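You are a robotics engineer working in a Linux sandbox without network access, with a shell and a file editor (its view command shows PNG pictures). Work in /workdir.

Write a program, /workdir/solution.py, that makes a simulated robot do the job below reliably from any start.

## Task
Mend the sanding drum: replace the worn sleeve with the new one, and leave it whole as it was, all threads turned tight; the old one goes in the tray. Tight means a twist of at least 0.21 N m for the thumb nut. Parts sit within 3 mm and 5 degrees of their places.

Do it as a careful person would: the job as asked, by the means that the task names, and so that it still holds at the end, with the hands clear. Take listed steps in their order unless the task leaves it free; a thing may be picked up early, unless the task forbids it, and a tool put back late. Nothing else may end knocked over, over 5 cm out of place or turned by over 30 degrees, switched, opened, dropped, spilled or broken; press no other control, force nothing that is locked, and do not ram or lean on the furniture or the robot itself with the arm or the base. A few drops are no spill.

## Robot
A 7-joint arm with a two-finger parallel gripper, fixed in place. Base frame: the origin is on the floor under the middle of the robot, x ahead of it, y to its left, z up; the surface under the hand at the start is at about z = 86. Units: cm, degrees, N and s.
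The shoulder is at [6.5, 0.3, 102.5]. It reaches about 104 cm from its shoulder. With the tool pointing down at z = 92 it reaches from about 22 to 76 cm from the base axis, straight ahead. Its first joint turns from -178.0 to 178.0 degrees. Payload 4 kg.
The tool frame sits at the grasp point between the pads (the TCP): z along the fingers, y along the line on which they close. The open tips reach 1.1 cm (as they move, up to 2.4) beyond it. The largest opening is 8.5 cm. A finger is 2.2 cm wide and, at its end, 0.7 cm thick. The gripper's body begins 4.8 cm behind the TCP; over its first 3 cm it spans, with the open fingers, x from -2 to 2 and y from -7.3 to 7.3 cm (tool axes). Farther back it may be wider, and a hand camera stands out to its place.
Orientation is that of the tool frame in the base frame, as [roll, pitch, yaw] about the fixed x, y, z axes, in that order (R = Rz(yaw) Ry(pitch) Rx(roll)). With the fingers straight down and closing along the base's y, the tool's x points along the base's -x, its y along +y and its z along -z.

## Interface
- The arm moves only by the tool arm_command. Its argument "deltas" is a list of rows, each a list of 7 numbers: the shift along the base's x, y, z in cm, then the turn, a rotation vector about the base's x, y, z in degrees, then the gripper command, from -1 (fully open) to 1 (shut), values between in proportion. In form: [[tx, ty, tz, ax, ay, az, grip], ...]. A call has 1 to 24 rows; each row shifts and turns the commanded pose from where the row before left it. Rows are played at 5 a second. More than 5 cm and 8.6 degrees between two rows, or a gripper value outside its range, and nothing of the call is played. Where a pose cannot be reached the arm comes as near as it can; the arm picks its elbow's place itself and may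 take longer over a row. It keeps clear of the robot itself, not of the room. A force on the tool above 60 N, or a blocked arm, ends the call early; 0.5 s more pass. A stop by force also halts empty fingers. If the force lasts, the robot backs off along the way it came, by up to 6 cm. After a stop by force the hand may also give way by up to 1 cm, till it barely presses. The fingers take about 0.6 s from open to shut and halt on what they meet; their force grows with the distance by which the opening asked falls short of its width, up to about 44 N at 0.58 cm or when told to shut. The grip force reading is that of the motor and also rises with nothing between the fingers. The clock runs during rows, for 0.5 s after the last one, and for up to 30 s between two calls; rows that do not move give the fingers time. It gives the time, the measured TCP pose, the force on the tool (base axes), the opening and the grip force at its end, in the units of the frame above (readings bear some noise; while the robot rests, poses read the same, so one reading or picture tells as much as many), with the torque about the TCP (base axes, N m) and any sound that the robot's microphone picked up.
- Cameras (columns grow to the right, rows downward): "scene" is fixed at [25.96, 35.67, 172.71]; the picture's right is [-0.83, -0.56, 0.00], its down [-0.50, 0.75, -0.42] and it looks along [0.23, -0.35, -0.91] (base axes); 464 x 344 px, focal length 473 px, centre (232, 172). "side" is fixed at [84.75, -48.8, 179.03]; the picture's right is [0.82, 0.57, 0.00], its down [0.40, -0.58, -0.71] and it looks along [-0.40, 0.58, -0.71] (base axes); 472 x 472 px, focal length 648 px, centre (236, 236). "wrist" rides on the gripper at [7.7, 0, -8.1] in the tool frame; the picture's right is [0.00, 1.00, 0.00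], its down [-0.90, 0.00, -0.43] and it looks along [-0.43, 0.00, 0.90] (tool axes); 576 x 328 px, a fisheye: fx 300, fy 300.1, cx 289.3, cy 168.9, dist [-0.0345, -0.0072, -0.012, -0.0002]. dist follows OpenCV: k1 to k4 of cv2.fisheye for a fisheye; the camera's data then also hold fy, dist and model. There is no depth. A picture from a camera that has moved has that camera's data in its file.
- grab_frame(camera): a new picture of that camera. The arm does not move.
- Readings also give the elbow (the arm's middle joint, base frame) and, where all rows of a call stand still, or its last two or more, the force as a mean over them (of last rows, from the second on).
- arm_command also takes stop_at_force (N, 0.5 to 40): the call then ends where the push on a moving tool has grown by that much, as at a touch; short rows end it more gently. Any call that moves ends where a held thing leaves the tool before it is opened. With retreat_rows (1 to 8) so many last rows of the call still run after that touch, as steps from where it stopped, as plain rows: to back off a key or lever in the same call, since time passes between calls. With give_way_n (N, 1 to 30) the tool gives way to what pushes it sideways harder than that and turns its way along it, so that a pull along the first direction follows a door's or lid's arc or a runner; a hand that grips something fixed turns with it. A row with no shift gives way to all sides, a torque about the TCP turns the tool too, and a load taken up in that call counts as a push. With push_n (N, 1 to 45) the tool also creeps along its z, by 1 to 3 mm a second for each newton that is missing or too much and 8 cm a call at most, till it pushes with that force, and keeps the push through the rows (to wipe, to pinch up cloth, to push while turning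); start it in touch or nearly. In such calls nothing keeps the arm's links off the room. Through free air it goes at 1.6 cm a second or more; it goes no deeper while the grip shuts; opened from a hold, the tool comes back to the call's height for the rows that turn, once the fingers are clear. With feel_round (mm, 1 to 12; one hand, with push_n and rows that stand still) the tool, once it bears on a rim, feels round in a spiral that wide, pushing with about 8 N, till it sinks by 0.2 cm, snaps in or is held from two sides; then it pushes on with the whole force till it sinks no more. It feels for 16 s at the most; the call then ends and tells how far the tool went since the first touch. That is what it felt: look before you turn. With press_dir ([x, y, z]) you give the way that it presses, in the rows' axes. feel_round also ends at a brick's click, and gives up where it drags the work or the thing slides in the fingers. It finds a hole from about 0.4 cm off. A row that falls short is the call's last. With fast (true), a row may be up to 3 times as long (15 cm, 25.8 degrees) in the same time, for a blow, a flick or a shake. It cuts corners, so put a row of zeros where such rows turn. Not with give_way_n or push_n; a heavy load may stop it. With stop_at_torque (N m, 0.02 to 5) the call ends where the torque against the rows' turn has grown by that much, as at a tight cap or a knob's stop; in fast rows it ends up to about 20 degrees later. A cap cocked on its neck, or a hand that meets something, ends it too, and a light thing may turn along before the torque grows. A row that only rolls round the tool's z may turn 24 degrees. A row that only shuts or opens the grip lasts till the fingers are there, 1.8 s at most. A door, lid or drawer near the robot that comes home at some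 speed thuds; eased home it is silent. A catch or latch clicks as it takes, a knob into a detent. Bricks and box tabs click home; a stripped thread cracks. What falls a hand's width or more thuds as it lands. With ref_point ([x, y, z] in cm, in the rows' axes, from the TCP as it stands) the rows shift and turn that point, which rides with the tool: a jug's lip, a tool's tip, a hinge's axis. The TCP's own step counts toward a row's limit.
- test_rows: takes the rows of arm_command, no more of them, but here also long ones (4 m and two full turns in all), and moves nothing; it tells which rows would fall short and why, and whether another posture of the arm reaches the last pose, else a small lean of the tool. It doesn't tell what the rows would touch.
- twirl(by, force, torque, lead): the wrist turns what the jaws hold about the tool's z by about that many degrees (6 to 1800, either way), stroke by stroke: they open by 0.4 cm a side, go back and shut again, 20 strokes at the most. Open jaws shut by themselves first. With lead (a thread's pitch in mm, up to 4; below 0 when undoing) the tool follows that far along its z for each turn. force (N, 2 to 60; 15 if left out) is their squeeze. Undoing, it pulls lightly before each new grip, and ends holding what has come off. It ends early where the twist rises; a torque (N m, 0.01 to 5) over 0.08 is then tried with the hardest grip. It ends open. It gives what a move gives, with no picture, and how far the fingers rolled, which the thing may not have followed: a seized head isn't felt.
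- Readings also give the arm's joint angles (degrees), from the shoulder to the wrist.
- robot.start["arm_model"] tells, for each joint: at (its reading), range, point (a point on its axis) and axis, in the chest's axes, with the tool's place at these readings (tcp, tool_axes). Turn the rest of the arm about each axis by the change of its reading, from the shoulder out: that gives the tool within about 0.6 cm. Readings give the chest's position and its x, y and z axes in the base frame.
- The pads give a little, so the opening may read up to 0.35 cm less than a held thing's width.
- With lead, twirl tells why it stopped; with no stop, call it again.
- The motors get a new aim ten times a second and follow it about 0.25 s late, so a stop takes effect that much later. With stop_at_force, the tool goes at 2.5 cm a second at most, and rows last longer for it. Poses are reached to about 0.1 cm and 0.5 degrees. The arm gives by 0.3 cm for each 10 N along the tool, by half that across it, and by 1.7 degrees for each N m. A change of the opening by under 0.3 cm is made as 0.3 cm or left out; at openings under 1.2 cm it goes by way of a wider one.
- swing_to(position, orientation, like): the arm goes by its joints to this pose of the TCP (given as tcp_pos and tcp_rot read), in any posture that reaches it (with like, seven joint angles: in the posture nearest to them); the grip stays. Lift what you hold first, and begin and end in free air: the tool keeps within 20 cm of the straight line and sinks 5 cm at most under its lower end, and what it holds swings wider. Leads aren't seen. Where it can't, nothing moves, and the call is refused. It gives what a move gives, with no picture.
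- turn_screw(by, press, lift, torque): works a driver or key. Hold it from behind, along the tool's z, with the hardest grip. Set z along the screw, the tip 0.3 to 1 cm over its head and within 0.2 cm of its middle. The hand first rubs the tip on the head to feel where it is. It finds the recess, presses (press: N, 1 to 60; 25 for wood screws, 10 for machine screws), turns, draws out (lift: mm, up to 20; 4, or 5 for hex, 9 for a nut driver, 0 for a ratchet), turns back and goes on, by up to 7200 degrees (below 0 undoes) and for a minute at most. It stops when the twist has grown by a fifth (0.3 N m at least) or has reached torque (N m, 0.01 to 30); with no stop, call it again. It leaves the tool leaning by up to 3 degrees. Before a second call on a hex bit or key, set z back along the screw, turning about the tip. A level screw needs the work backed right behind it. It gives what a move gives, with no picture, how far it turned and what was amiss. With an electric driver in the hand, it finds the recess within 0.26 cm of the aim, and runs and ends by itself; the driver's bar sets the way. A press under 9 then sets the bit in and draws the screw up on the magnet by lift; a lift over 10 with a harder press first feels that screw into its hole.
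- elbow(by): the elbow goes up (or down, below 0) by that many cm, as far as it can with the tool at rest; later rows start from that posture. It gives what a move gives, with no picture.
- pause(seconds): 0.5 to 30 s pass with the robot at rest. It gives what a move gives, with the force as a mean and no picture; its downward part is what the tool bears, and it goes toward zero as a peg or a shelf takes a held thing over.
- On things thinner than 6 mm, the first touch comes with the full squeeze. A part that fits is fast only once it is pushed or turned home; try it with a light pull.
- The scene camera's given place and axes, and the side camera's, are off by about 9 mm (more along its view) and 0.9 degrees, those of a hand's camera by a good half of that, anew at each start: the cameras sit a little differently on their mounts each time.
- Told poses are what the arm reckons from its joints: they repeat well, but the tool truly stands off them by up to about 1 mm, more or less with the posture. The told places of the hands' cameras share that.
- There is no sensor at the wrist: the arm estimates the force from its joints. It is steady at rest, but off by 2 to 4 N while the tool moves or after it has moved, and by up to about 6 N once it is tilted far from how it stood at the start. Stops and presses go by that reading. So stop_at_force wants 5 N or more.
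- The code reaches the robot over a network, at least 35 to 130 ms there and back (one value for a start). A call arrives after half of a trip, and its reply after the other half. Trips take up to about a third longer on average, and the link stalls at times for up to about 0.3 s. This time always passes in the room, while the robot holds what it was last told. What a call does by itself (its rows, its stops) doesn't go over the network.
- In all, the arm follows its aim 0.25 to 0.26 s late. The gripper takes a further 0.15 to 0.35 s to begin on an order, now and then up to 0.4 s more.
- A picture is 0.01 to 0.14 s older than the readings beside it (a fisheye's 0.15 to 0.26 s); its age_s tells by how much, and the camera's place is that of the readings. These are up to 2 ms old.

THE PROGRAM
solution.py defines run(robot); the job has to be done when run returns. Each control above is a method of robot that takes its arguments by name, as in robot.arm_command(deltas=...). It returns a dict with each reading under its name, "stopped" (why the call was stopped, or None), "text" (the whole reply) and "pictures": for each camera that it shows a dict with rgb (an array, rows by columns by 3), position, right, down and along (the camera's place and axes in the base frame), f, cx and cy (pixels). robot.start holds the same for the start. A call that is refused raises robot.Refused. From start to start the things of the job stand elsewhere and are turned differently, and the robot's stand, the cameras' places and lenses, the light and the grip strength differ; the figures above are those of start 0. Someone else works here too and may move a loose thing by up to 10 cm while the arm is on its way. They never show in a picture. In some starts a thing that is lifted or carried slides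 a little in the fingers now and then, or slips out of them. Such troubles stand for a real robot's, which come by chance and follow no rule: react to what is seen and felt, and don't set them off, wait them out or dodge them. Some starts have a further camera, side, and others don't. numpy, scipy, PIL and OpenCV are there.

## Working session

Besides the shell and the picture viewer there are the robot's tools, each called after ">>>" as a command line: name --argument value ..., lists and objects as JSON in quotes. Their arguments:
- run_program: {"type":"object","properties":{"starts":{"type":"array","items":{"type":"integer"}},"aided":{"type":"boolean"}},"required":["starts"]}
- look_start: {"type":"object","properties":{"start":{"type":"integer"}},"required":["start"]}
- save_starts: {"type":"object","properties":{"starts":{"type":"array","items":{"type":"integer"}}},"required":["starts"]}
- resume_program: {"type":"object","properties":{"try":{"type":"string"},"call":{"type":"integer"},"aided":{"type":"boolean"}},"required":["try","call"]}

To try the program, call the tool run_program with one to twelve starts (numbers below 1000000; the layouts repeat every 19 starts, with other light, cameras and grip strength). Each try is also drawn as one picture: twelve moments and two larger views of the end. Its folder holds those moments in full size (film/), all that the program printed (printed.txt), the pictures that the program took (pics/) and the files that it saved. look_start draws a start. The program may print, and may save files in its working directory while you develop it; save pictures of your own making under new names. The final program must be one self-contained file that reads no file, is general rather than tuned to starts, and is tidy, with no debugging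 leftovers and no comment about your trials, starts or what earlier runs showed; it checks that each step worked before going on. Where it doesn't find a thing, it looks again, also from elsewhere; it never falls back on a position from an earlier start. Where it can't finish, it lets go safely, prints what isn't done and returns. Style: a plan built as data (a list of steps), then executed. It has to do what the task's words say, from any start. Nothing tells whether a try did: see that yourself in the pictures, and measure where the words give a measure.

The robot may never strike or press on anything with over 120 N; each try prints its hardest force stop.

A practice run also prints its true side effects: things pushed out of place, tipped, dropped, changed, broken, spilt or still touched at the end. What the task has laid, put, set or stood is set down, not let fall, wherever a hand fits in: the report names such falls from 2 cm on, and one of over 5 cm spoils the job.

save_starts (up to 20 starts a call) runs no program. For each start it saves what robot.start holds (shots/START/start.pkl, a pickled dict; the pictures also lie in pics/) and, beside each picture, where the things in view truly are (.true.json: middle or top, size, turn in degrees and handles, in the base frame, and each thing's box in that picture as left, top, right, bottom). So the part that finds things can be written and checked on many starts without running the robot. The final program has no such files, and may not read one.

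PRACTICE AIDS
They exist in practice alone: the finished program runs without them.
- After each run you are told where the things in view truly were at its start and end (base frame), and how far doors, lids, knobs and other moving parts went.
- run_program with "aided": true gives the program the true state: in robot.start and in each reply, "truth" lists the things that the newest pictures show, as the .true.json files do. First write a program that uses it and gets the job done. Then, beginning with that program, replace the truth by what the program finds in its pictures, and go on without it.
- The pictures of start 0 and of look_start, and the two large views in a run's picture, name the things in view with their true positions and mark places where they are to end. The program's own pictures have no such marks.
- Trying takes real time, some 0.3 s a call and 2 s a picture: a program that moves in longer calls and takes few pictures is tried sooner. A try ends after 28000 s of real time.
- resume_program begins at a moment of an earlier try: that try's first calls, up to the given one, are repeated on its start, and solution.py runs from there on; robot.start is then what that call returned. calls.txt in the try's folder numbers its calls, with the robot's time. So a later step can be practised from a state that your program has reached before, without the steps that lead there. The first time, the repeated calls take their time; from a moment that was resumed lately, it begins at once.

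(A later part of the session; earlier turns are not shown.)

```bash
cd /workdir && cat src/b_vision.py
```

```text
# ---------------------------------------------------------------------------------------- seeing

# Ranges of hue, saturation and log brightness, each taken against the grey of the bench.
COLOURS = {
    "red": ((-20, 32), (0.25, 9), (-9, 9)),
    "brass": ((57, 115), (0.1, 9), (-9, 9)),
    "yellow": ((66, 100), (0.27, 9), (-1.2, 9)),
    "blue": ((200, 270), (0.14, 9), (-9, 9)),
    "brown": ((30, 90), (0.08, 0.6), (-9, -0.45)),
    "steel": ((-60, 300), (0, 0.22), (-1.3, 9)),
}
GLOSSY = ("brass", "steel")  # these may also glare white


class View:
    """One picture of the hand's fisheye camera; `mount` corrects its told place and axes."""

    def __init__(self, picture, mount):
        self.picture = picture
        self.rgb = picture["rgb"].astype(np.float32)
        self.focal = np.array([picture["f"], picture.get("fy", picture["f"])])
        self.middle = np.array([picture["cx"], picture["cy"]])
        self.lens = [*np.asarray(picture["dist"])[::-1], 1.0]
        self.remount(mount)
        smooth = cv2.GaussianBlur(self.rgb, (0, 0), 0.8)
        self.log = np.log(smooth + 8)
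        dx, dy = (cv2.Sobel(self.log, cv2.CV_32F, *d, scale=1 / 8) for d in ((1, 0), (0, 1)))
        self.slope = np.sqrt((dx * dx + dy * dy).mean(2))
        twice = ((dx + 1j * dy) ** 2).mean(2) / (self.slope ** 2 + 0.012 ** 2)
        self.grain = np.dstack([twice.real, twice.imag]).astype(np.float32)
        tint = self.log[..., [0, 2]] - self.log[..., [1]]
        grey = (np.linalg.norm(tint, axis=2) < 0.3) & (smooth.min(2) > 90)
        if grey.sum() < 500:
            grey = smooth.min(2) >= np.median(smooth.min(2))
        self.tint = tint - np.median(tint[grey], axis=0)
        self.light = self.log[..., 1] - np.median(self.log[..., 1][grey])
        self.masks = {}

    def remount(self, mount):
        told = np.column_stack([self.picture[k] for k in ("right", "down", "along")])
        self.eye = np.asarray(self.picture["position"]) + told @ mount[:3]
        self.axes = told @ Rotation.from_rotvec(mount[3:], degrees=True).as_matrix()

    def project(self, points):
        q = (points - self.eye) @ self.axes
        off = np.hypot(q[..., 0], q[..., 1]) + 1e-9
        angle = np.minimum(np.arctan2(off, q[..., 2]), 1.25)
        bent = angle * np.polyval(self.lens, angle * angle)
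        return q[..., :2] * (bent / off)[..., None] * self.focal + self.middle

    def ground(self, pixels, z):
        """Where the rays of these pixels meet the level z."""
        m = (np.asarray(pixels, float) - self.middle) / self.focal
        angles = np.linspace(0, 1.25, 500)
        angle = np.interp(np.linalg.norm(m, axis=-1), angles * np.polyval(self.lens, angles ** 2), angles)
        ray = np.concatenate([unit(m) * np.sin(angle)[..., None], np.cos(angle)[..., None]], -1) @ self.axes.T
        return self.eye + ray * ((z - self.eye[2]) / np.minimum(ray[..., 2], -0.05))[..., None]

    def inside(self, pixels):
        size = np.array(self.rgb.shape[1::-1])
        lit = np.linalg.norm((pixels - self.middle) / self.focal, axis=-1) < 0.92
        return lit & np.all((pixels > 2) & (pixels < size - 3), axis=-1)

    def read(self, image, pixels, smooth=cv2.INTER_LINEAR):
        """The image's values at these pixels, zero outside it."""
        flat = pixels.reshape(-1, 2).astype(np.float32)
        rows = np.resize(flat, (len(flat) // 1000 + 1, 1000, 2))
        values = cv2.remap(np.asarray(image, np.float32), rows, None, smooth)
        return values.reshape(-1, *image.shape[2:])[:len(flat)].reshape(pixels.shape[:-1] + image.shape[2:])

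    def shows(self, colour):
        """Which pixels have this colour, with the light's cast taken out."""
        if colour not in self.masks:
            red, blue = self.tint[..., 0], self.tint[..., 1]
            measures = (np.degrees(np.arctan2(-blue, red)) + 60) % 360 - 60, np.hypot(red, blue), self.light
            mask = np.all([(m >= low) & (m <= high) for m, (low, high) in zip(measures, COLOURS[colour])], axis=0)
            if colour in GLOSSY:
                mask |= (self.rgb.min(2) > 200) & (self.light > 0.12)
            self.masks[colour] = mask.astype(np.float32)
        return self.masks[colour]


def circle(pose, radius, level, count):
    """Points round a part's axis, with the outward direction at each."""
    first = unit(np.cross(pose.axis, [0.0, 1.0, 0.0] if abs(pose.axis[2]) > 0.5 else UP))
    turn = np.linspace(0, 2 * np.pi, count, endpoint=False)[:, None]
    out = np.cos(turn) * first + np.sin(turn) * np.cross(pose.axis, first)
    return pose.foot + level * pose.axis + radius * out, out


def hidden(part, pose, points, eye):
    """Which points the part itself hides from the eye."""
    path = points[:, None] - pose.foot + np.linspace(0.08, 7, 70)[:, None] * unit(eye - points)[:, None]
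    level = path @ pose.axis
    off = np.linalg.norm(path - level[..., None] * pose.axis, axis=2)
    return np.any([(off < r - 0.02) & (off > part.bore + 0.02) & (level > low + 0.02) & (level < high - 0.02)
                   for r, low, high in part.tiers], axis=(0, 2))


def outline(part, pose, eye):
    """The part's edges as seen from the eye: points, and the direction of the edge at each."""
    facing = (eye - pose.foot) @ pose.axis > part.height / 2
    rims = [(r, level) for r, low, high in part.tiers for level in (low, high)]
    points, along = [], []
    for radius, level in rims + [(part.bore, part.height if facing else 0.0)]:
        rim, out = circle(pose, radius, level, 60 if radius > 1 else 40)
        points.append(rim)
        along.append(np.cross(pose.axis, out))
    sideways = eye - pose.foot - ((eye - pose.foot) @ pose.axis) * pose.axis
    for radius, low, high in part.tiers:
        cos = radius / np.linalg.norm(sideways)
        if cos < 0.8 and high - low > 1:
            levels = np.arange(low + 0.3, high - 0.2, 0.25)[:, None]
            for sin in np.array([-1, 1]) * np.sqrt(1 - cos * cos):
                out = cos * unit(sideways) + sin * np.cross(pose.axis, unit(sideways))
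                points.append(pose.foot + radius * out + levels * pose.axis)
                along.append(np.tile(pose.axis, (len(levels), 1)))
    points, along = np.vstack(points), np.vstack(along)
    seen = ~hidden(part, pose, points, eye)
    return points[seen], along[seen]


def across(view, points, along):
    """The points' pixels, and the direction across the edge at each."""
    pixels = view.project(points)
    run = unit(view.project(points + 0.02 * along) - pixels)
    return pixels, run[..., ::-1] * [1, -1]


def edge_match(view, pixels, normals):
    """For each pixel: 1 where the picture has an edge that runs as expected, about 0 on plain ground."""
    twice = np.stack([normals[..., 0] ** 2 - normals[..., 1] ** 2, 2 * normals[..., 0] * normals[..., 1]], -1)
    return (view.read(view.grain, pixels) * twice).sum(-1)


def trace(view, points, along, reach):
    """Looks across each expected edge for the real one. Gives which were found, where, and the normals."""
    pixels, normals = across(view, points, along)
    steps = np.arange(-reach - 1.5, reach + 1.6, 0.25)
    lines = view.read(view.rgb, pixels[:, None] + steps[:, None] * normals[:, None], cv2.INTER_CUBIC)
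    rise = np.linalg.norm(ndimage.gaussian_filter1d(lines, 3, axis=1, order=1, mode="nearest"), axis=2)
    before, here, after = rise[:, :-2], rise[:, 1:-1], rise[:, 2:]
    steps = steps[1:-1]
    crests = here * (here > before) * (here >= after) * (abs(steps) <= reach) * np.exp(-1.5 * (steps / reach) ** 2)
    best = (np.arange(len(pixels)), crests.argmax(1))
    bend = np.minimum(before[best] - 2 * here[best] + after[best], -1e-9)
    shift = steps[best[1]] + 0.125 * (before[best] - after[best]) / bend
    found = (crests[best] > 0.4) & view.inside(pixels)
    return found, (pixels + shift[:, None] * normals)[found], normals[found]


def fit(view, part, pose, shifts, turns=(), reaches=(4, 2.5, 1.5, 1.5)):
    """Moves the pose along `shifts` and about `turns` till the part's edges lie on the picture's."""
    shifts, turns = np.reshape(shifts, (-1, 3)), np.reshape(turns, (-1, 3))
    for reach in reaches:
        points, along = outline(part, pose, view.eye)
        found, pixels, normals = trace(view, points, along, reach)
        if found.sum() < 15:
            break
        pivot = pose.foot + part.height * pose.axis

        def moved(x, these):
            return Rotation.from_rotvec(x[len(shifts):] @ turns).apply(these - pivot) + pivot + x[:len(shifts)] @ shifts

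        def misfit(x):
            return np.append(((view.project(moved(x, points[found])) - pixels) * normals).sum(1), 0.5 * x)

        x = least_squares(misfit, np.zeros(len(shifts) + len(turns)), loss="cauchy", f_scale=reach / 4).x
        foot, top = moved(x, np.array([pose.foot, pose.foot + pose.axis]))
        pose = Pose(foot, top - foot)
    return pose


def skin(part, pose, eye, hollow):
    """Points on the part's surface that the eye sees."""
    rings = [(r, low + share * (high - low)) for r, low, high in part.tiers for share in (0.3, 0.7)]
    if part.bore < 1:
        rings += [(r, level) for outer, *levels in part.tiers for r in (0.65, outer - 0.2) for level in levels]
    elif hollow:
        rings += [(part.bore, level) for _, level in rings]
    points = np.vstack([circle(pose, r, level, 24)[0] for r, level in rings])
    return points[~hidden(part, pose, points, eye)]


def edge_likeness(view, part, pose, hollow=True):
    """How well the picture's edges agree with the part in this pose: up to 1."""
    points, along = outline(part, pose, view.eye)
    pixels, normals = across(view, points, along)
    if len(pixels) < 20 or view.inside(pixels).mean() < 0.8:
        return 0.0
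    match = edge_match(view, pixels, normals)
    off = np.linalg.norm(np.cross(points - pose.foot, pose.axis), axis=1)
    outer = match[off > part.bore + 0.01].mean()
    radii = [r for r, _, _ in part.tiers]
    if abs(pose.axis[2]) > 0.9 and (hollow or part.bore > 1):
        radii.append(part.bore)
    rims = [match[on].mean() for on in (abs(off - r) < 0.01 for r in radii) if on.sum() > 20]
    return (outer + min(outer, *rims)) / 2 if rims else outer


def likeness(view, part, pose, hollow=True):
    """The likeness of its edges, but 0 if the colour is wrong."""
    coloured = view.shows(part.colour)
    surface = skin(part, pose, view.eye, hollow)
    if len(surface) < 10 or view.read(coloured, view.project(surface)).mean() < 0.55:
        return 0.0
    facing = Pose(part.middle(pose), unit(view.eye - pose.foot))
    around = circle(facing, np.hypot(part.radius, part.height / 2) + 0.3, 0, 36)[0]
    if part is COLLAR and view.read(coloured, view.project(around)).mean() > 0.6:
        return 0.0
    return edge_likeness(view, part, pose, hollow)


def level_grid(centre, reach, step, z):
    line = np.arange(-reach, reach + step / 2, step)
    x, y = np.meshgrid(centre[0] + line, centre[1] + line, indexing="ij")
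    return np.dstack([x, y, np.full_like(x, z)])


def peaks(score, grid, least, count):
    """The places of the highest peaks of a score on a grid."""
    cells = np.argwhere((score == ndimage.maximum_filter(score, 9)) & (score > least))
    return [grid[i, j, :2] for i, j in sorted(cells, key=lambda cell: -score[tuple(cell)])[:count]]


def ring_places(view, rings, centre, reach, count):
    """The places near `centre` that look most like level circles (radius, z) about one upright axis."""
    step = 0.1
    total = 0
    for radius, z in rings:
        border = round(radius / step) + 3
        grid = level_grid(centre, round(reach / step) * step + border * step, step, z)
        flat = cv2.GaussianBlur(view.read(view.log, view.project(grid)), (0, 0), 0.7)
        dx, dy = (cv2.Sobel(flat, cv2.CV_32F, *d, scale=1 / 8) for d in ((1, 0), (0, 1)))
        twice = ((dx + 1j * dy) ** 2).mean(2) / ((dx * dx + dy * dy).mean(2) + 0.015 ** 2)
        offsets = np.arange(-border, border + 1)
        spoke = offsets[None, :] + 1j * offsets[:, None]
        weight = np.exp(-0.5 * ((abs(spoke) - radius / step) / 0.8) ** 2)
        kernel = weight / weight.sum() * np.exp(2j * np.angle(spoke))
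        score = cv2.filter2D(twice.real, -1, kernel.real) + cv2.filter2D(twice.imag, -1, kernel.imag)
        inner = np.s_[border:-border, border:-border]
        total = total + score[inner] * view.inside(view.project(grid[inner]))
    return peaks(total, grid[inner], 0.15 * len(rings), count)


def patch_places(view, mask, part, floor, centre, reach, count, least=0.25):
    """The places near `centre` where a patch of the part's size stands out in the mask."""
    step, size = 0.2, np.sqrt(part.radius * (part.radius + 2 * part.height / np.pi) / 2)
    grid = level_grid(centre, reach + 3 * size, step, floor + min(part.radius, part.height))
    pixels = view.project(grid)
    flat = view.read(mask, pixels) * view.inside(pixels)
    score = ndimage.gaussian_filter(flat, 0.6 * size / step) - ndimage.gaussian_filter(flat, 1.6 * size / step)
    return peaks(score * (apart(grid, centre) < reach + size), grid, least, count)


def lying_near(view, part, xy, floor, tilt):
    """The two poses on its side near xy whose edges agree best with the picture."""
    shifts = level_grid((0, 0), 0.36 * part.radius, 0.06 * part.radius, 0).reshape(-1, 1, 3)
    found = []
    for heading in range(0, 180 * len(part.tiers), 12):
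        pose = part.resting(xy, floor, tilt, heading)
        points, along = outline(part, pose, view.eye)
        scores = edge_match(view, *across(view, points + shifts, along)).mean(1)
        found.append((scores.max(), Pose(pose.foot + shifts[scores.argmax(), 0], pose.axis)))
    return [pose for _, pose in sorted(found, key=lambda f: -f[0])[:2]]


def spot(view, part, floor, centre, reach, tilts=(0,)):
    """The part resting on this floor near `centre` at one of these tilts, as (score, pose), or None."""
    count = 6 if reach > 3 else 2
    found = []
    for tilt in tilts:
        if tilt in (0, 180):
            radius, low, high = max(part.tiers)
            rings = [(radius, floor + (part.height - low if tilt else high)), (part.bore, floor + part.height)]
            turns = []
            starts = [part.resting(xy, floor, tilt) for xy in ring_places(view, rings, centre, reach, count)]
        else:
            turns = [UP]
            places = patch_places(view, view.shows(part.colour), part, floor, centre, reach, count // 2)
            starts = [pose for xy in places for pose in lying_near(view, part, xy, floor, tilt)]
        poses = [fit(view, part, start, np.eye(3)[:2], turns, reaches=(2.5, 1.5, 1.5)) for start in starts]
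        found += [(likeness(view, part, pose) - (0.04 if turns else 0), pose) for pose in poses]
    return max((f for f in found if f[0] > 0.4), key=lambda f: f[0], default=None)


def calibrate(views, poses):
    """From views of the seated nut all round: the camera's true mounting, and the drum's axis."""
    top = NUT.seat + NUT.height
    rims = []
    for view, pose in zip(views, poses):
        for index, radius in enumerate((NUT.radius, NUT.bore)):
            points, out = circle(pose, radius, NUT.height, 60)
            rims.append((view, index, trace(view, points, np.cross(UP, out), 2.5)[1]))

    def misfit(x):
        for view in views:
            view.remount(x[:6])
        gaps = [np.linalg.norm(view.ground(pixels, top)[:, :2] - x[6:8], axis=1) - x[8 + index]
                for view, index, pixels in rims]
        return np.concatenate([*gaps, 0.1 * x[:6]])

    guess = [0] * 6 + [*np.mean([pose.foot[:2] for pose in poses], axis=0), NUT.radius, NUT.bore]
    x = least_squares(misfit, guess, loss="soft_l1", f_scale=0.03).x
    return x[:6], x[6:8], np.median(abs(misfit(x)))


def bare_bench(view, centre):
    """Which pixels show bare bench: plain grey ground that is joined to the ground round `centre`."""
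    plain = (ndimage.maximum_filter(view.slope, 3) < 0.035) & (np.linalg.norm(view.tint, axis=2) < 0.17)
    plain = (plain & (view.light > -1.0)).astype(np.uint8)
    drum = np.vstack([circle(upright(centre, z), PLATE.radius + 0.4, 0, 24)[0] for z in (BENCH, DRUM_TOP + 1.5)])
    cv2.fillConvexPoly(plain, cv2.convexHull(view.project(drum).astype(np.int32)), 0)
    patches, count = ndimage.label(plain)
    ring = view.project(np.vstack([circle(upright(centre, BENCH), r, 0, 90)[0] for r in (8, 10, 12, 14)]))
    hits = view.read(patches, ring[view.inside(ring)], cv2.INTER_NEAREST).astype(int)
    keep = np.bincount(hits, minlength=count + 1) >= 12
    keep[0] = False
    return ndimage.binary_dilation(keep[patches], iterations=2)


class Relief:
    """The most that anything on the bench can be high: a ray that reaches bare bench passed through air."""
    STEP, REACH = 0.5, 42.0
    LEVELS = np.array([0, 0.8, 1.6, 2.4, 3.2, 4, 5, 6, 7, 8, 10, 12, 14, 17])

    def __init__(self, centre):
        self.centre = np.array(centre[:2])
        self.grid = level_grid(centre, self.REACH, self.STEP, BENCH)
        self.air = np.zeros((len(self.LEVELS), *self.grid.shape[:2]), bool)
        self.bare = self.air[0]  # where the newest picture shows bare bench

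    def add(self, view):
        bare = bare_bench(view, self.centre)
        layers = (view.project(self.grid + level * UP) for level in self.LEVELS)
        air = np.array([view.inside(pixels) & (view.read(bare, pixels) > 0.99) for pixels in layers])
        self.air, self.bare = self.air | air, air[0]

    def was_bare(self, xy, radius):
        """Whether most of the bench round xy has been seen bare at some time."""
        near = self.air[0][apart(self.grid, xy) < radius]
        return 2 * near.sum() > near.size

    def heights(self):
        """Things stand on the bench, so each ends under the lowest air above its place."""
        return BENCH + np.where(self.air.any(0), self.LEVELS[self.air.argmax(0)], self.LEVELS[-1])


def spot_tray(view, centre, reach):
    """The yellow tray near `centre`, or None."""
    step = 0.15
    grid = level_grid(centre, reach + TRAY_SIDE, step, TRAY_RIM - 0.3)
    pixels = view.project(grid)
    yellow = (view.read(view.shows("yellow"), pixels) > 0.5) & view.inside(pixels)
    patches, count = ndimage.label(ndimage.binary_opening(ndimage.binary_closing(yellow, iterations=1)))
    for label in np.flatnonzero(np.bincount(patches.ravel())[1:] * step ** 2 > 25) + 1:
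        cells = np.argwhere(patches == label).astype(np.float32)
        middle, sides, heading = cv2.minAreaRect(cells)
        filled = cv2.contourArea(cv2.convexHull(cells)) / (sides[0] * sides[1])
        if filled > 0.88 and np.all(abs(np.array(sides) * step - TRAY_SIDE - 0.3) < 1.2):
            return Tray(grid[0, 0, :2] + np.array(middle) * step, heading)
    return None
```

```bash
cd /workdir && sed -n 1,400p src/d_job.py
```

```text
# --------------------------------------------------------------------------------------- the job

STROKE = 240                        # how far the hand turns the nut with one grip
STROKES = 15                        # more than the thread is long
LEAD = THREAD_PITCH * STROKE / 360  # how far the nut travels in a stroke
TWIST = 1.5 * TIGHT                 # the twist that is asked for, since the wrist reads it only roughly
PLAY = 1.6                          # how much wider than a part the fingers open to get round it
HEADINGS = np.arange(-150, 151, 15)
LEANS = np.arange(-35, 76, 10)


class Job:
    """What is known about the bench, and the steps that the plan is made of."""

    def __init__(self, robot):
        self.arm = Arm(robot)
        self.axis = None     # of the drum, as (x, y)
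        self.relief = None
        self.tray = None
        self.poses = {}      # where each part that is not in the hand was last seen
        self.lost = set()    # parts that are no longer there
        self.fallen = set()  # parts that have to be stood on a free spot before they are used
        self.tried = []      # the grips (place, heading) that have been tried on fallen parts
        self.held = None
        self.in_hand = None  # the held part's pose in tool axes

    # -- getting about

    def travel(self, place, heading, lean):
        """Up, across above everything, and down to `place` if that is lower."""
        arm = self.arm
        near = apart(place, arm.place) < 1.2 and abs(heading - arm.heading) < 5 and abs(lean - arm.lean) < 3
        arm.rise(place[2] if near else TRAVEL)
        above = np.array([*place[:2], max(place[2], arm.aim[0][2] if near else TRAVEL)])
        stopped = arm.move(above, heading, lean)
        if stopped == "out of reach":
            halfway = arm.shoulder + 46 * bearing(arm.azimuth(place)) + 8 * UP
            arm.go(halfway, arm.heading, 0)
            arm.go(halfway, heading, 0)
            arm.go(above, heading, lean)
        elif stopped:
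            raise Trouble(f"the arm did not arrive ({stopped})")
        if place[2] < above[2] - 0.2 and arm.lower(place[2], force=12):
            raise Trouble("something is in the way")

    def over_drum(self):
        self.travel(np.array([*self.axis, TRAVEL]), self.arm.azimuth(self.axis), 0)

    def vantage(self, xy, height=38.0):
        """A pose from which the camera looks straight down on xy, or as near to that as the arm gets."""
        arm = self.arm
        heading = arm.azimuth(xy)
        place = np.array([*xy[:2], BENCH + height - 10.6]) - 3.5 * bearing(heading)
        toward = 1 if apart(place, arm.shoulder) < 50 else -1
        for _ in range(50):
            if arm.reaches(place, attitude(heading, 25).apply(UP)):
                break
            place = place + toward * bearing(heading)
        return place, heading, 25

    def overview(self, xy, height=38.0):
        self.travel(*self.vantage(xy, height))
        view = self.arm.look()
        if self.relief:
            self.relief.add(view)
        return view

    def sweep(self):
        """Places to look down on that cover the bench before the arm, from the middle outward."""
        fan = [(52, 15), (42, 15), (62, 15), (55, 40), (55, -10), (42, 45), (42, -20), (66, 35), (66, -10),
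               (55, 70), (55, -45)]
        return [(self.arm.shoulder + radius * bearing(azimuth))[:2] for radius, azimuth in fan]

    def on_drum(self, part):
        pose = self.poses.get(part)
        return pose is not None and apart(pose.foot, self.axis) < 0.6 and pose.foot[2] > BLOCK_TOP + 0.5

    def heights(self, without=None):
        """A map of how high things stand, with the known ones entered as they are."""
        heights, grid = self.relief.heights(), self.relief.grid
        loose = {part: pose for part, pose in self.poses.items() if part not in self.lost and not self.on_drum(part)}
        heights[(apart(grid, self.axis) < 7.5) & (heights > BLOCK_TOP)] = BLOCK_TOP
        for part, pose in loose.items():
            under = apart(grid, part.middle(pose)) < part.radius + 0.8
            heights[under] = np.minimum(heights[under], round(part.lowest(pose), 1))
        if self.tray:
            depth = self.tray.depth(grid)
            heights[(depth > -2.5) & (heights > BENCH) | (depth > -0.3)] = TRAY_RIM
            heights[depth > 0.7] = TRAY_FLOOR
        for part, pose in loose.items():
            if part is not without:
                middle = part.middle(pose)
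                heights[apart(grid, middle) < part.radius + 0.3] = 2 * middle[2] - part.lowest(pose)
        heights[apart(grid, self.axis) < PLATE.radius + 0.2] = DRUM_TOP + 0.4
        heights[apart(grid, self.axis) < NUT.radius + 0.2] = NUT.seat + NUT.height
        return heights

    def room(self, heights, points):
        """How high each point is above what stands under it on the bench."""
        cells = np.round((points[:, :2] - self.relief.grid[0, 0, :2]) / Relief.STEP).astype(int)
        under = heights[tuple(np.clip(cells, 0, len(heights) - 1).T)]
        return np.where(under > TRAY_FLOOR, np.clip(points[:, 2] - under, -2, 0.4), 0.4)

    def roomiest(self, part, gap, options):
        """Of options (cost, place, heading, lean, ...), the one that is best for its room round the hand.

        The fingertips may come down where the map is in doubt, since they go by touch; the rest may not.
        """
        arm = self.arm
        near = self.heights(without=part)
        wide = ndimage.maximum_filter(near, 5)
        shape = hand_shape(gap)
        tips = shape[:, 2] > -1
        best, most = None, -np.inf
        for cost, *option in options:
            place, heading, lean = option[:3]
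            turn = attitude(heading, lean).as_matrix()
            if arm.reaches(place, turn[:, 2]) and arm.reaches(np.array([*place[:2], TRAVEL]), turn[:, 2]):
                points = place + shape @ turn.T
                room = self.room(near, points)
                score = (2 * room.min() + 15 * room[tips].mean() + 0.5 * self.room(wide, points).min() - cost
                         - 0.002 * abs(heading - arm.azimuth(place)) - 0.002 * abs(heading - arm.heading))
                if room[~tips].min() > -0.8 and score > most:
                    best, most = option, score
        if best is None:
            raise Trouble(f"there is no room for the hand at the {part.name}")
        return best

    def opening(self, part):
        """How wide the fingers open to get round the part."""
        if part in self.fallen:
            return min(np.hypot(2 * part.radius, part.height) + 1.3, OPEN)
        return part.width + PLAY

    def grips_for(self, part, pose):
        """Ways (cost, heading, lean, pose) to take the part: from above, or so that it can be turned upright."""
        ahead = self.arm.azimuth(pose.foot)
        for way in part.readings(pose):
            for heading in ahead + HEADINGS:
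                for lean in (0, 8, 16, 24, 32):
                    yield 0.04 * lean + (0 if way.stands else 10), heading, lean, way
            if way.stands:
                continue
            along = wrapped(np.degrees(np.arctan2(way.axis[1], way.axis[0])) + np.array([0, 180]), ahead)
            for heading in ahead + HEADINGS if way.tilt > 160 else np.clip(along, ahead - 168, ahead + 168):
                for lean in LEANS[:-1]:
                    needed = wrapped(lean + way.pitch(heading), 20)
                    release = np.clip(needed, LEANS[0], LEANS[-1])
                    yield (lean ** 2 + release ** 2) / 5000 + 0.08 * abs(needed - release), heading, lean, way

    def best_grip(self, part, pose):
        """The tool's place, heading and lean for taking the part, and the pose in which that grip reads it."""
        options = []
        for cost, heading, lean, way in self.grips_for(part, pose):
            place = grip_place(part, way, heading, lean)
            cost += sum(3 for xy, other in self.tried
                        if apart(xy, pose.foot) < 2 and abs(wrapped(2 * (heading - other))) < 40)
            options += [(cost + 2.5 * abs(shift), place + shift * bearing(heading), heading, lean, way)
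                        for shift in (0, -0.6, 0.6)]
        return self.roomiest(part, self.opening(part), options)

    # -- finding things

    def find_drum(self):
        """Finds the thumb nut, then views it all round to fix both the drum's axis and the camera's mounting."""
        arm = self.arm
        arm.swing(*self.vantage(self.sweep()[0]))
        arm.fingers(OPEN)
        for xy in self.sweep():
            far = self.overview(xy)
            seen = spot(far, NUT, NUT.seat, xy, 26)
            if seen:
                above = self.overview(seen[1].foot)
                seen = spot(above, NUT, NUT.seat, seen[1].foot, 4)
            if seen and seen[0] > 0.55:
                break
        else:
            raise Trouble("the drum is not in sight")
        guess = seen[1].foot
        heading = arm.azimuth(guess)
        views, poses = [], []
        for turn, clear, aside in [(0, 6.5, 0), (-90, 6.5, 0), (-90, 3.8, 0), (0, 3.8, -4), (0, 3.8, 4),
                                   (90, 3.8, 0), (90, 6.5, 0), (0, 3.8, 0)]:
            arm.go(guess + (NUT.height + clear) * UP + aside * bearing(heading + 90), heading + turn)
            view = arm.look()
            seen = spot(view, NUT, NUT.seat, guess, 2.5)
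            if seen:
                views.append(view)
                poses.append(seen[1])
        if len(views) < 6:
            raise Trouble("the thumb nut was not made out from close by")
        mount, axis, misfit = calibrate(views, poses)
        if misfit > 0.04:
            raise Trouble("the views of the thumb nut do not agree")
        arm.mount, self.axis, self.relief = mount, axis, Relief(axis)
        for view in [far, above, *views]:
            view.remount(mount)
            self.relief.add(view)
        self.poses = {part: upright(axis, part.seat) for part in (NUT, COLLAR, PLATE, WORN)}

    def by_drum(self, beyond, left):
        """A place near the drum, as the arm sees it."""
        ahead = self.arm.azimuth(self.axis)
        return self.axis + (beyond * bearing(ahead) + left * bearing(ahead + 90))[:2]

    def survey(self):
        """Learns what stands round the drum, and finds the tray and the new sleeve."""
        near = [self.by_drum(*offset) for offset in ((0, -13), (-17, -22), (-20, 8), (0, 15))]
        for index, xy in enumerate(near + self.sweep()):
            view = self.overview(xy)
            if index < len(near) - 1:
                continue
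            self.tray = spot_tray(view, xy, 26) or self.tray
            sleeve = spot(view, NEW, BENCH, xy, 28)
            if sleeve:
                self.poses[NEW] = sleeve[1]
            if self.tray and NEW in self.poses:
                return
        raise Trouble("the tray or the new sleeve is not in sight")

    def find_tray(self):
        """Ends with a view of the tray from above."""
        for xy in [self.tray.middle, *self.sweep()]:
            tray = spot_tray(self.overview(xy), xy, 24)
            if tray and apart(tray.middle, xy) > 4:
                tray = spot_tray(self.overview(tray.middle), tray.middle, 12)
            if tray:
                self.tray = tray
                return
        raise Trouble("the tray is not in sight")

    def sight(self, view, part, xy, reach):
        """The loose part's likeliest pose near xy, whatever it rests on and however it lies; or None."""
        floor = TRAY_FLOOR if self.tray.depth(xy) > 0 else BENCH
        found = [spot(view, part, floor, xy, reach, part.rests)]
        for ledge, radius in ((BLOCK_TOP, 6.5), (DRUM_TOP + 0.4, 3)):
            if part.radius < 2 and apart(xy, self.axis) < reach + radius:
                seen = spot(view, part, ledge, *((xy, reach) if reach < radius else (self.axis, radius)), part.rests)
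                if seen and 2 < apart(part.middle(seen[1]), self.axis) < radius:
                    found.append(seen)
        score, pose = max(filter(None, found), key=lambda f: f[0], default=(0, None))
        log("sight", part.name, reach, score, pose and (part.middle(pose), round(pose.tilt), round(np.degrees(np.arctan2(*pose.axis[1::-1])))))
        if pose is None and part in self.fallen:
            return self.stray_patch(view, part, floor, xy, reach)
        return pose

    def stray_patch(self, view, part, floor, xy, reach):
        """A part that leans on something fits none of its poses, but shows as a patch where there was none."""
        mask = view.shows(part.colour) * ~bare_bench(view, self.axis)
        mask[int(0.6 * len(mask)):] = 0  # the fingers' part of the picture
        others = [other.middle(pose) for other, pose in self.poses.items() if other is not part]
        for place in patch_places(view, mask, part, floor, xy, reach, 4, least=0.35):
            new = self.relief.was_bare(place, part.radius + 1) or part is not NUT and self.tray.depth(place) > -1
            if new and all(apart(place, other) > 3 for other in others):
                log("patch", place)
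                return part.resting(place, floor, 180)
        return None

    def look_on_drum(self, part):
        """The part's pose if it is on the drum, at any height; else None. Ends with the hand above the drum."""
        self.over_drum()
        view = self.arm.look()
        poses = [upright(self.axis, z) for z in np.arange(part.seat - 0.3, SPINDLE_TOP + 0.1, 0.1)]
        scores = [likeness(view, part, pose, hollow=False) for pose in poses]
        z = fit(view, part, poses[np.argmax(scores)], [UP], reaches=(1.5, 1.5)).foot[2]
        log("on drum", part.name, max(scores), z - part.seat)
        if max(scores) < 0.38:
            return None
        return upright(self.axis, part.seat if z - part.seat < (0.5 if part.bore > 1 else 0.2) else z)

    def close_look(self, part, guess):
        """Goes above where the part would be gripped, and gives its pose if it is seen there; else None."""
        for _ in range(3):
            xy = part.middle(guess)
            self.poses[part] = guess
            self.lost.discard(part)
            place, heading, lean, _ = self.best_grip(part, upright(xy, part.lowest(guess)))
            self.travel(place + 6 * UP, heading, lean)
            view = self.arm.look()
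            guess = self.sight(view, part, xy, 1.5) or self.sight(view, part, xy, 12)
            if guess is None or apart(part.middle(guess), xy) < 1:
                break
        return guess

    def locate(self, part):
        """Looks for a part where it was last seen, then all round. Ends with the open hand above it."""
        last = self.poses[part]
        self.arm.fingers(part.width + PLAY)

        def looks():
            if self.on_drum(part) or part in self.lost and apart(last.foot, self.axis) < 3:
                yield self.look_on_drum(part)
            elif part not in self.lost:
                yield self.close_look(part, last)
            for xy in [last.foot, *self.sweep()]:
                self.lost.add(part)
                guess = self.sight(self.overview(xy, 32), part, xy, 22)
                yield guess and self.close_look(part, guess)
            yield self.look_on_drum(part)

        pose = next(filter(None, looks()), None)
        self.poses[part] = pose or last
        if pose is None:
            self.lost.add(part)
            raise Trouble(f"the {part.name} is not in sight")
        self.lost.discard(part)
        if self.on_drum(part):
            self.fallen.discard(part)
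        elif not pose.stands:
            self.fallen.add(part)
        return pose

    # -- holding things

    def carried(self):
        """The held part's pose as it was last measured in the hand."""
        arm = self.arm
        return Pose(arm.place + arm.turn.apply(self.in_hand.foot), arm.turn.apply(self.in_hand.axis))

    def carry(self, part, pose):
        back = self.arm.turn.inv()
        self.held, self.in_hand = part, Pose(back.apply(pose.foot - self.arm.place), back.apply(pose.axis))
        self.poses.pop(part, None)

    def upright_lean(self):
        """The lean of the hand at which the held part stands upright, if leaning can bring that about."""
        arm = self.arm
        if abs(self.in_hand.axis[1]) > 0.5:
            return arm.lean
        return wrapped(arm.lean + self.carried().pitch(arm.heading), 20)

    def pinch(self, part):
        """Closes the fingers on the part; a fallen one may be met across or by its faces."""
        arm = self.arm
        fallen = part in self.fallen
        for width in (2 * part.radius, part.height) if fallen else (part.width,):
            arm.fingers(max(width - part.squeeze, 0.5))
            if arm.grips and (fallen or abs(arm.gap - width) < 0.35):
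                return
        arm.fingers(self.opening(part))
        raise Trouble(f"the fingers did not close on the {part.name}")

    def close_on(self, part, pose):
        """Grips the part, which the fingers stand round, and notes how it sits between them."""
        arm = self.arm
        self.pinch(part)
        sideways = arm.turn.apply([0, 1, 0])
        pose = Pose(pose.foot - ((part.middle(pose) - arm.place) @ sideways) * sideways, pose.axis)
        self.carry(part, pose if part in self.fallen else fit(arm.look(), part, pose, np.eye(3)[:2]))

    def check_hold(self):
        """Measures the held part anew, since it may have slid, and gives its pose."""
        arm, part, pose = self.arm, self.held, self.carried()
        if not arm.grips:
            raise Trouble(f"the {part.name} has slipped out of the fingers")
        if part in self.fallen:
            return pose
        view = arm.look()
        ahead, sideways, _ = arm.turn.as_matrix().T

        def score(candidate):
            return edge_likeness(view, part, candidate)

        kept = fit(view, part, pose, [ahead, sideways], reaches=(2.5, 1.5))
        starts = [Pose(pose.foot - drop * UP + shift * ahead, pose.axis)
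                  for drop in np.arange(-0.4, 2, 0.2) for shift in (-0.4, -0.2, 0, 0.2, 0.4)]
        slid = max((fit(view, part, start, np.eye(3), [sideways]) for start in (pose, max(starts, key=score))), key=score)
        steady = np.linalg.norm(kept.foot - pose.foot) < 0.2 and score(kept) > score(slid) - 0.15
        found = kept if steady else slid
        log("hold", part.name, "steady" if steady else "SLID", score(kept), arm.turn.inv().apply(kept.foot - pose.foot), "free", score(slid), arm.turn.inv().apply(slid.foot - pose.foot), slid.pitch(arm.heading), "foot", found.foot)
        if score(found) > 0.3:
            self.carry(part, found)
        return self.carried()

    def held_squarely(self):
        """Whether the hold is good for working at the spindle; the nut has to turn with the wrist."""
        lean = self.upright_lean()
        if self.held in self.fallen or self.held is NUT and (abs(lean) > 4 or abs(self.in_hand.foot[0]) > 0.25):
            return False
        return -4 <= lean < 40 and abs(self.arm.gap - self.held.width) < 0.4

    def let_go(self):
        part, pose = self.held, self.carried()
        self.arm.fingers(min(self.arm.gap + PLAY, OPEN))
        self.poses[part], self.held = pose, None

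    def take_stock(self):
        """After trouble: notes a part that has left the hand as lost, and lets go of what is fast on the drum."""
        if self.held and not self.arm.grips:
            self.poses[self.held] = self.carried()
            self.lost.add(self.held)
            self.fallen.add(self.held)
            self.held = None
        elif self.arm.grips and not self.held:
            self.arm.fingers(min(self.arm.gap + PLAY, OPEN))

    # -- taking things

    def reach_round(self, part, pose):
        """Brings the open fingers down round a part that is on the drum."""
```

```bash
cd /workdir && sed -n 400,740p src/d_job.py; cat dev/hooks.py dev/drop.py
```

```text
        """Brings the open fingers down round a part that is on the drum."""
        arm = self.arm
        above = pose.foot[2] + part.height + tip_reach(part.width) + 0.5
        arm.go_exactly(np.array([*self.axis, max(above, SPINDLE_TOP + 2.8)]), arm.azimuth(self.axis), 0)
        if arm.lower(grip_place(part, pose, 0, 0)[2], pace=0.4):
            raise Trouble(f"the fingers do not get round the {part.name}")

    def grip_nut(self, foot, turned):
        """Takes a new grip on the nut, whose foot is at this height, with the wrist turned that far."""
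        arm = self.arm
        arm.fingers(NUT.width + 1.1)
        stopped = arm.roll(arm.azimuth(self.axis) + turned, grip_place(NUT, upright(self.axis, foot), 0, 0))
        if stopped:
            raise Trouble(f"the hand does not turn ({stopped})")
        self.pinch(NUT)

    def stroke(self, sense, pull=0.0, **options):
        """Turns the gripped nut, off the spindle (sense 1) or onto it (-1), following its thread."""
        arm = self.arm
        return arm.roll(arm.azimuth(self.axis) + sense * STROKE / 2, arm.aim[0] + (sense * LEAD + pull) * UP, **options)

    def comes_free(self):
        """Pulls lightly at the gripped nut, and gives whether it came along."""
        arm = self.arm
        start = arm.place
        arm.move(arm.aim[0] + 1.2 * UP, pace=0.25, stop_at_force=10)
        return arm.place[2] > start[2] + 0.4

    def unscrew(self, pose):
        arm, foot = self.arm, pose.foot[2]
        self.reach_round(NUT, pose)
        for _ in range(STROKES):
            self.grip_nut(foot, -STROKE / 2)
            self.stroke(1, pull=0.15)
            foot = min(foot + LEAD, THREAD_START)
            if foot > THREAD_START - 0.15 and self.comes_free():
                self.carry(NUT, upright(arm.place, arm.place[2] - NUT.tips - tip_reach(NUT.width)))
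                arm.rise(arm.place[2] + 1, pace=0.5)
                return
        raise Trouble("the thumb nut does not come off")

    def pull_off(self, part, pose):
        """Draws a part up off the spindle, with a little turning where it drags."""
        arm = self.arm
        self.reach_round(part, pose)
        self.close_on(part, pose)
        free, heading = arm.aim[0] + (SPINDLE_TOP + 0.8 - pose.foot[2]) * UP, arm.heading
        for turn in (0, 12, -12, 12, -12, 12):
            stopped = arm.move(free, heading + turn, pace=0.4, stop_at_force=20)
            if not stopped or not arm.grips:
                return
        arm.lower(grip_place(part, pose, 0, 0)[2], force=10)
        self.let_go()
        raise Trouble(f"the {part.name} did not come off the spindle")

    def pick_up(self, part, pose):
        arm = self.arm
        place, heading, lean, pose = self.best_grip(part, pose)
        log("grip", place, heading, lean, pose.tilt)
        arm.fingers(self.opening(part))
        self.travel(place + 6 * UP, heading, lean)
        if part in self.fallen:
            self.tried.append((pose.foot, heading))
        if arm.lower(place[2], pace=0.4):
            if arm.place[2] > place[2] + 0.6 or part not in self.fallen:
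                raise Trouble(f"the fingers do not get round the {part.name}")
            arm.go(arm.aim[0] + 0.15 * UP)
        if part not in self.fallen:
            seen = spot(arm.look(), part, pose.foot[2], pose.foot, 1.0)
            if not seen or apart(seen[1].foot, pose.foot) > 0.4:
                raise Trouble(f"the {part.name} is no longer where it was")
            pose = seen[1]
        self.close_on(part, pose)
        arm.rise(arm.place[2] + 1.5, pace=0.7)

    def take(self, part):
        """Gets the part squarely into the hand, from wherever it is; a fallen part is stood up first."""
        for _ in range(6):
            if self.held is None:
                pose = self.locate(part)
                if not self.on_drum(part):
                    self.pick_up(part, pose)
                elif part is NUT:
                    self.unscrew(pose)
                else:
                    self.pull_off(part, pose)
            self.check_hold()
            if self.held_squarely():
                return
            self.set_down(self.free_spots(part))
        raise Trouble(f"the {part.name} does not come to lie squarely in the hand")

    # -- putting things down

    def free_spots(self, part):
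        """Bare stretches of bench with room for the part, as (cost, place)."""
        grid = self.relief.grid
        clear = ndimage.distance_transform_edt(self.relief.bare & (self.heights() <= BENCH)) * Relief.STEP
        to_drum, to_arm = apart(grid, self.axis), apart(grid, self.arm.shoulder)

        def costs(radius):
            cost = 0.12 * abs(to_drum - 12) + 0.25 * np.maximum(abs(to_arm - 48) - 8, 0) - np.minimum(clear - radius, 4.5)
            return np.where((clear > radius + 1) & (to_drum > 9), cost, np.inf)

        def cheapest(cost):
            return grid[np.unravel_index(cost.argmin(), cost.shape)]

        if part is not PLATE and self.on_drum(PLATE) and self.on_drum(WORN):
            kept_for_plate = cheapest(np.where(to_arm < 61, costs(PLATE.radius), np.inf))
            clear = np.minimum(clear, apart(grid, kept_for_plate) - PLATE.radius)
        cost, spots = costs(part.radius), []
        while np.isfinite(cost.min()) and len(spots) < 40:
            spots.append((cost.min(), cheapest(cost)))
            cost[apart(grid, spots[-1][1]) < 2.5] = np.inf
        return spots

    def standing_place(self, spot, heading, lean):
        """The TCP's place when the held part, or else the hand, touches the floor at `spot`; and the part's gap."""
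        turn = attitude(heading, lean)
        pose = Pose(turn.apply(self.in_hand.foot), turn.apply(self.in_hand.axis))
        shape = hand_shape(self.arm.gap)
        hand = np.min(turn.apply(shape)[:, 2] - 0.5 * (shape[:, 2] < 0))
        part = self.held.lowest(pose)
        return spot - [*self.held.middle(pose)[:2], min(part, hand)], max(part - hand, 0)

    def set_down(self, spots):
        """Stands the held part on the best of these spots, by touch, as upright as the hand can lean."""
        arm, part = self.arm, self.held
        needed = self.upright_lean()
        leans = [needed] if -4 <= needed < 40 else sorted(LEANS, key=lambda lean: abs(lean - needed))[:3]
        options = []
        for lean in leans:
            offset, gap = self.standing_place(np.zeros(3), 0, lean)
            for cost, spot in spots if gap < 1.5 else []:
                for heading in arm.azimuth(spot) + HEADINGS:
                    place = spot + Rotation.from_euler("z", heading, degrees=True).apply(offset)
                    options.append((cost + 0.15 * abs(lean - needed) + gap, place, heading, lean, spot))
        place, heading, lean, spot = self.roomiest(part, arm.gap + PLAY, options)
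        log("spot", spot, heading, lean, needed)
        self.travel(place + 4 * UP, heading, lean)
        self.check_hold()
        if len(leans) == 1:
            lean = np.clip(self.upright_lean(), lean - 10, lean + 10)
        place, _ = self.standing_place(spot, heading, lean)
        doubt = 2.0 if part in self.fallen else 0.7
        arm.go(place + (doubt + 0.5) * UP, heading, lean, pace=1.0)
        if not arm.lower(place[2] - doubt - 0.5, force=6, pace=0.25) or arm.place[2] > place[2] + doubt:
            raise Trouble(f"the {part.name} did not come to rest")
        self.let_go()
        self.fallen.discard(part)
        self.poses[part] = upright(part.middle(self.poses[part]), spot[2])
        arm.rise(arm.place[2] + 6, pace=1.0)

    def set_aside(self, part):
        if self.held is None:
            self.overview(self.by_drum(-11, 0))
        self.take(part)
        self.set_down(self.free_spots(part))
        self.locate(part)

    def in_tray(self, part):
        self.find_tray()
        if self.held or self.on_drum(part):
            return False
        seen = spot(self.arm.view, part, TRAY_FLOOR, self.tray.middle, 4, part.rests)
        log("in tray", seen and seen[0])
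        if seen and self.tray.depth(part.middle(seen[1])) > part.radius - 0.5:
            self.poses[part] = seen[1]
            self.lost.discard(part)
            return True
        return False

    def put_in_tray(self, part):
        if not self.in_tray(part):
            self.take(part)
            self.set_down([(0, np.array([*self.tray.middle, TRAY_FLOOR]))])
            if not self.in_tray(part):
                raise Trouble(f"the {part.name} is not in the tray")

    # -- putting it together

    def hold_over_spindle(self, heading, z):
        """Holds the part upright over the spindle with its foot at z."""
        arm = self.arm
        lean = self.upright_lean()
        if abs(lean - arm.lean) < 2:
            lean = arm.lean
        arm.go_exactly(np.array([*self.axis, z]) - attitude(heading, lean).apply(self.in_hand.foot), heading, lean)

    def thread_on(self, part, heading):
        """Lowers the held part onto the spindle till it bears."""
        arm = self.arm
        mouth = DRUM_TOP if part.bore > 1 else SPINDLE_TOP
        self.travel(np.array([*self.axis, TRAVEL]), heading, arm.lean)
        self.check_hold()
        for feel in (False, False, True, True):
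            for _ in range(3):
                if not self.held_squarely():
                    raise Trouble(f"the {part.name} has turned in the fingers")
                self.hold_over_spindle(heading, mouth + 0.7)
                pose = self.check_hold()
                if apart(pose.foot, self.axis) < 0.09 and abs(pose.pitch(heading)) < 2.5:
                    break
            hang = self.carried().foot[2] - arm.place[2]
            arm.lower(part.seat - 0.5 - hang, force=7, pace=0.25)
            log("threaded", part.name, arm.place[2] + hang)
            if feel and arm.place[2] + hang > mouth - 0.18:
                arm.play([[0] * 6] * 3, push_n=8, feel_round=3, press_dir=[0, 0, -1])
                arm.lower(part.seat - 0.5 - hang, force=7, pace=0.25)
                log("felt", arm.place[2] + hang)
            if arm.place[2] + hang < mouth - (0.18 if part is NUT else 0.8):
                return
            pose = self.check_hold()
            ray = unit(pose.foot - arm.view.eye)
            self.carry(part, Pose(pose.foot + ray * (mouth - pose.foot[2]) / ray[2], pose.axis))
            log("borne", self.carried().foot)
            arm.rise(arm.place[2] + 0.8, pace=0.5)
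        raise Trouble(f"the {part.name} does not go onto the spindle")

    def put_on(self, part):
        arm = self.arm
        self.take(part)
        self.thread_on(part, arm.azimuth(self.axis))
        if self.carried().foot[2] > part.seat + 0.2:
            arm.lower(arm.place[2] + part.seat - 0.5 - self.carried().foot[2], force=18, pace=0.2)
        self.let_go()
        pose = self.look_on_drum(part)
        if pose is None or pose.foot[2] > part.seat:
            raise Trouble(f"the {part.name} is not seated")
        self.poses[part] = pose

    def start_nut(self):
        """Sets the nut on the spindle and gives it its first turn."""
        self.take(NUT)
        self.thread_on(NUT, self.arm.azimuth(self.axis) + STROKE / 2)
        self.stroke(-1, push_n=6)
        if self.comes_free():
            raise Trouble("the thread of the thumb nut has not caught")
        self.let_go()
        self.poses[NUT] = upright(self.axis, THREAD_START - LEAD)

    def run_down(self, foot):
        """Spins the nut down its thread till the twist rises or it must have come home."""
        for _ in range(STROKES):
            self.grip_nut(max(foot, NUT.seat), STROKE / 2)
            foot -= LEAD
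            if self.stroke(-1, stop_at_torque=TWIST) or foot < NUT.seat - 4 * LEAD:
                break
        self.arm.fingers(NUT.width + PLAY)

    def resists(self):
        """Turns the seated nut slowly with a new grip, and gives whether the twist rose as it should."""
        arm = self.arm
        self.grip_nut(NUT.seat, 30)
        stopped = arm.roll(arm.azimuth(self.axis) - 30, step=3, stop_at_torque=TWIST)
        arm.fingers(NUT.width + PLAY)
        return "torque" in (stopped or "")

    def tighten(self):
        """Turns the nut till it is seen on its seat and twice running is felt to be tight."""
        for _ in range(4):
            pose = self.look_on_drum(NUT)
            if pose is None:
                self.start_nut()
                continue
            self.poses[NUT] = pose
            self.reach_round(NUT, pose)
            if pose.foot[2] == NUT.seat and self.resists() and self.resists():
                return
            self.run_down(pose.foot[2])
        raise Trouble("the thumb nut is not screwed home")

    # -- ending

    def stand_clear(self):
        self.overview(self.axis)

    def put_down_here(self):
        if self.held:
            self.arm.lower(BENCH, force=6)
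            self.let_go()

    def park(self):
        if self.held:
            self.set_down(self.free_spots(self.held))

    def lift_hand(self):
        self.arm.rise(TRAVEL)


# The plan: what each step is to bring about, the method that does it, and the part it is done to.
PLAN = [
    ("find the drum", Job.find_drum),
    ("find the tray and the new sleeve", Job.survey),
    ("take off the thumb nut", Job.set_aside, NUT),
    ("take off the blue collar", Job.set_aside, COLLAR),
    ("take off the pressure plate", Job.set_aside, PLATE),
    ("put the worn sleeve in the tray", Job.put_in_tray, WORN),
    ("put on the new sleeve", Job.put_on, NEW),
    ("put back the pressure plate", Job.put_on, PLATE),
    ("put back the blue collar", Job.put_on, COLLAR),
    ("start the thumb nut on its thread", Job.start_nut),
    ("turn the thumb nut tight", Job.tighten),
    ("see that the worn sleeve is still in the tray", Job.put_in_tray, WORN),
    ("stand clear", Job.stand_clear),
]
# What is done instead of the rest of the plan when a step cannot be finished.
RETREAT = [
    ("set down what is held", Job.park),
    ("let go where it is borne", Job.put_down_here),
    ("lift the hand clear", Job.lift_hand),
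]
ATTEMPTS = 6


def attempt(job, robot, aim, step, *parts):
    """Tries a step till it works; gives whether it did."""
    for _ in range(ATTEMPTS):
        try:
            job.take_stock()
            step(job, *parts)
            return True
        except (Trouble, robot.Refused) as trouble:
            print(f"{aim}: {trouble}")
    return False


def run(robot):
    job = Job(robot)
    for index, step in enumerate(PLAN):
        if not attempt(job, robot, *step):
            for last_step in RETREAT:
                attempt(job, robot, *last_step)
            print("Not done: " + "; ".join(aim for aim, *_ in PLAN[index:]))
            return
    print("The drum is mended.")


# ---- development only
import builtins, traceback, os
np.set_printoptions(suppress=True, precision=2, linewidth=200)
_f = None
LIMIT = 1100
def log(*a):
    global _f
    if _f is None: _f = open("log.txt", "w")
    builtins.print(*[round(float(x), 2) if isinstance(x, (float, np.floating)) else x for x in a], file=_f, flush=True)
def print(*a):
    log("PRINT", *a); builtins.print(*[str(x)[:150] for x in a])
class _Proxy:
    def __init__(s, r): s.r = r; s.start = r.start; s.Refused = r.Refused; s.n = 0; s.t = 0
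    def __getattr__(s, name):
        def call(**kw):
            s.n += 1
            if s.t > LIMIT: raise SystemError("dev time limit")
            rep = getattr(s.r, name)(**kw)
            if name == "grab_frame":
                T = [f"{t['name'][:3]} {t['centre']} {t['tilt']}" + (f" y{t['yaw']:.0f}" if t['name'][0]=='t' or t['tilt']>20 else "") for t in rep.get("truth") or [] if t["name"] in [p.name for p in (NUT, COLLAR, PLATE, WORN, NEW)]]
                log(f"  #{s.n} pic", *T)
            elif "tcp_pos" in rep:
                s.t = rep["t"]
                extra = rep["text"].split("chest axes")[1].split("\n", 1)[1:] or [""]
                log(f"  #{s.n}", name[:5], {k: v for k, v in kw.items() if k not in ("deltas", "like", "position", "orientation")} or "", "t", rep["t"], rep["tcp_pos"], rep["tcp_rot"], "F", rep["wrist_force"], "Tz", rep["ft_torque"][2], "gap", rep["finger_gap"], rep["gripper_force"], "j3/7", rep["joint angles"][2], rep["joint angles"][6], "el", rep["elbow"][2], ("OOR " if "out of reach" in rep["text"] else "") + extra[0].replace("\n", " | ").replace("the force on the tool changed by as much as was asked; the commanded pose now lies on the row's line, as far along as the tool got", "FORCE")[:260])
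            return rep
        return call
def _trace(name):
    f = getattr(Job, name)
    def g(self, *a, **k):
        log(">", name, *[getattr(x, "name", "") for x in a], "wall", int(os.times()[4]) % 100000)
        r = f(self, *a, **k)
        if name == "find_drum": log("mount", self.arm.mount.round(4).tolist(), "axis", self.axis.round(3).tolist())
        return r
    setattr(Job, name, g); return f, g
_m = dict(_trace(n) for n, v in list(vars(Job).items()) if callable(v) and n in ("find_drum", "survey", "set_aside", "put_in_tray", "put_on", "start_nut", "tighten", "locate", "run_down", "pick_up", "pull_off", "unscrew", "set_down", "thread_on", "stand_up", "turn_over", "give_up"))
PLAN = [(a, _m.get(s, s), *p) for a, s, *p in PLAN]
_run = run
def run(robot):
    try: _run(_Proxy(robot))
    except Exception:
        log(traceback.format_exc()); raise

LIMIT = 1700
def _run(robot):
    job=Job(robot); arm=job.arm
    for step in PLAN[:2]: attempt(job,robot,*step)
    rng=np.random.default_rng(int(job.axis.sum()*1000+abs(arm.mount[0])*1e4)+SEED)
    def drop(job,part):
        for _ in range(200):
            r,a=rng.uniform(3,14),rng.uniform(0,360); p=np.array([*job.axis,TRAVEL+0.5])+r*bearing(a)
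            h,l=arm.azimuth(p)+rng.uniform(-100,100),rng.choice([10,35,60])
            if p[0]>job.axis[0]-7 and arm.reaches(p,attitude(h,l).apply(UP)): break
        job.travel(p,h,l); g=arm.asked_gap; arm.fingers(arm.gap+1.5); arm.fingers(g); arm.play([[0]*6]*8)
    def fetch(job,part):
        if job.held is None: job.overview(job.by_drum(-11,0))
        job.take(part)
    for part in ORDER:
        if part is not NEW and any(job.on_drum(p) for p in (NUT,COLLAR,PLATE,WORN)[:(NUT,COLLAR,PLATE,WORN).index(part)]): continue
        if part in job.lost: continue
        if not attempt(job,robot,"take",fetch,part): log("RESULT notake",part.name); continue
        drop(job,part); t=robot.t; log("DROP",part.name,arm.place,arm.lean)
        ok=attempt(job,robot,"recover",Job.take,part)
        arm.look()
        log("RESULT",ok,part.name,round(robot.t-t))
        if job.held:
            if not attempt(job,robot,"aside",Job.set_aside,part): attempt(job,robot,*RETREAT[1])
        else: job.lost.add(part)
SEED=0
ORDER=[NUT,NUT,COLLAR,NEW,PLATE,NUT,COLLAR]
def print(*a): log("PRINT", *a)
```

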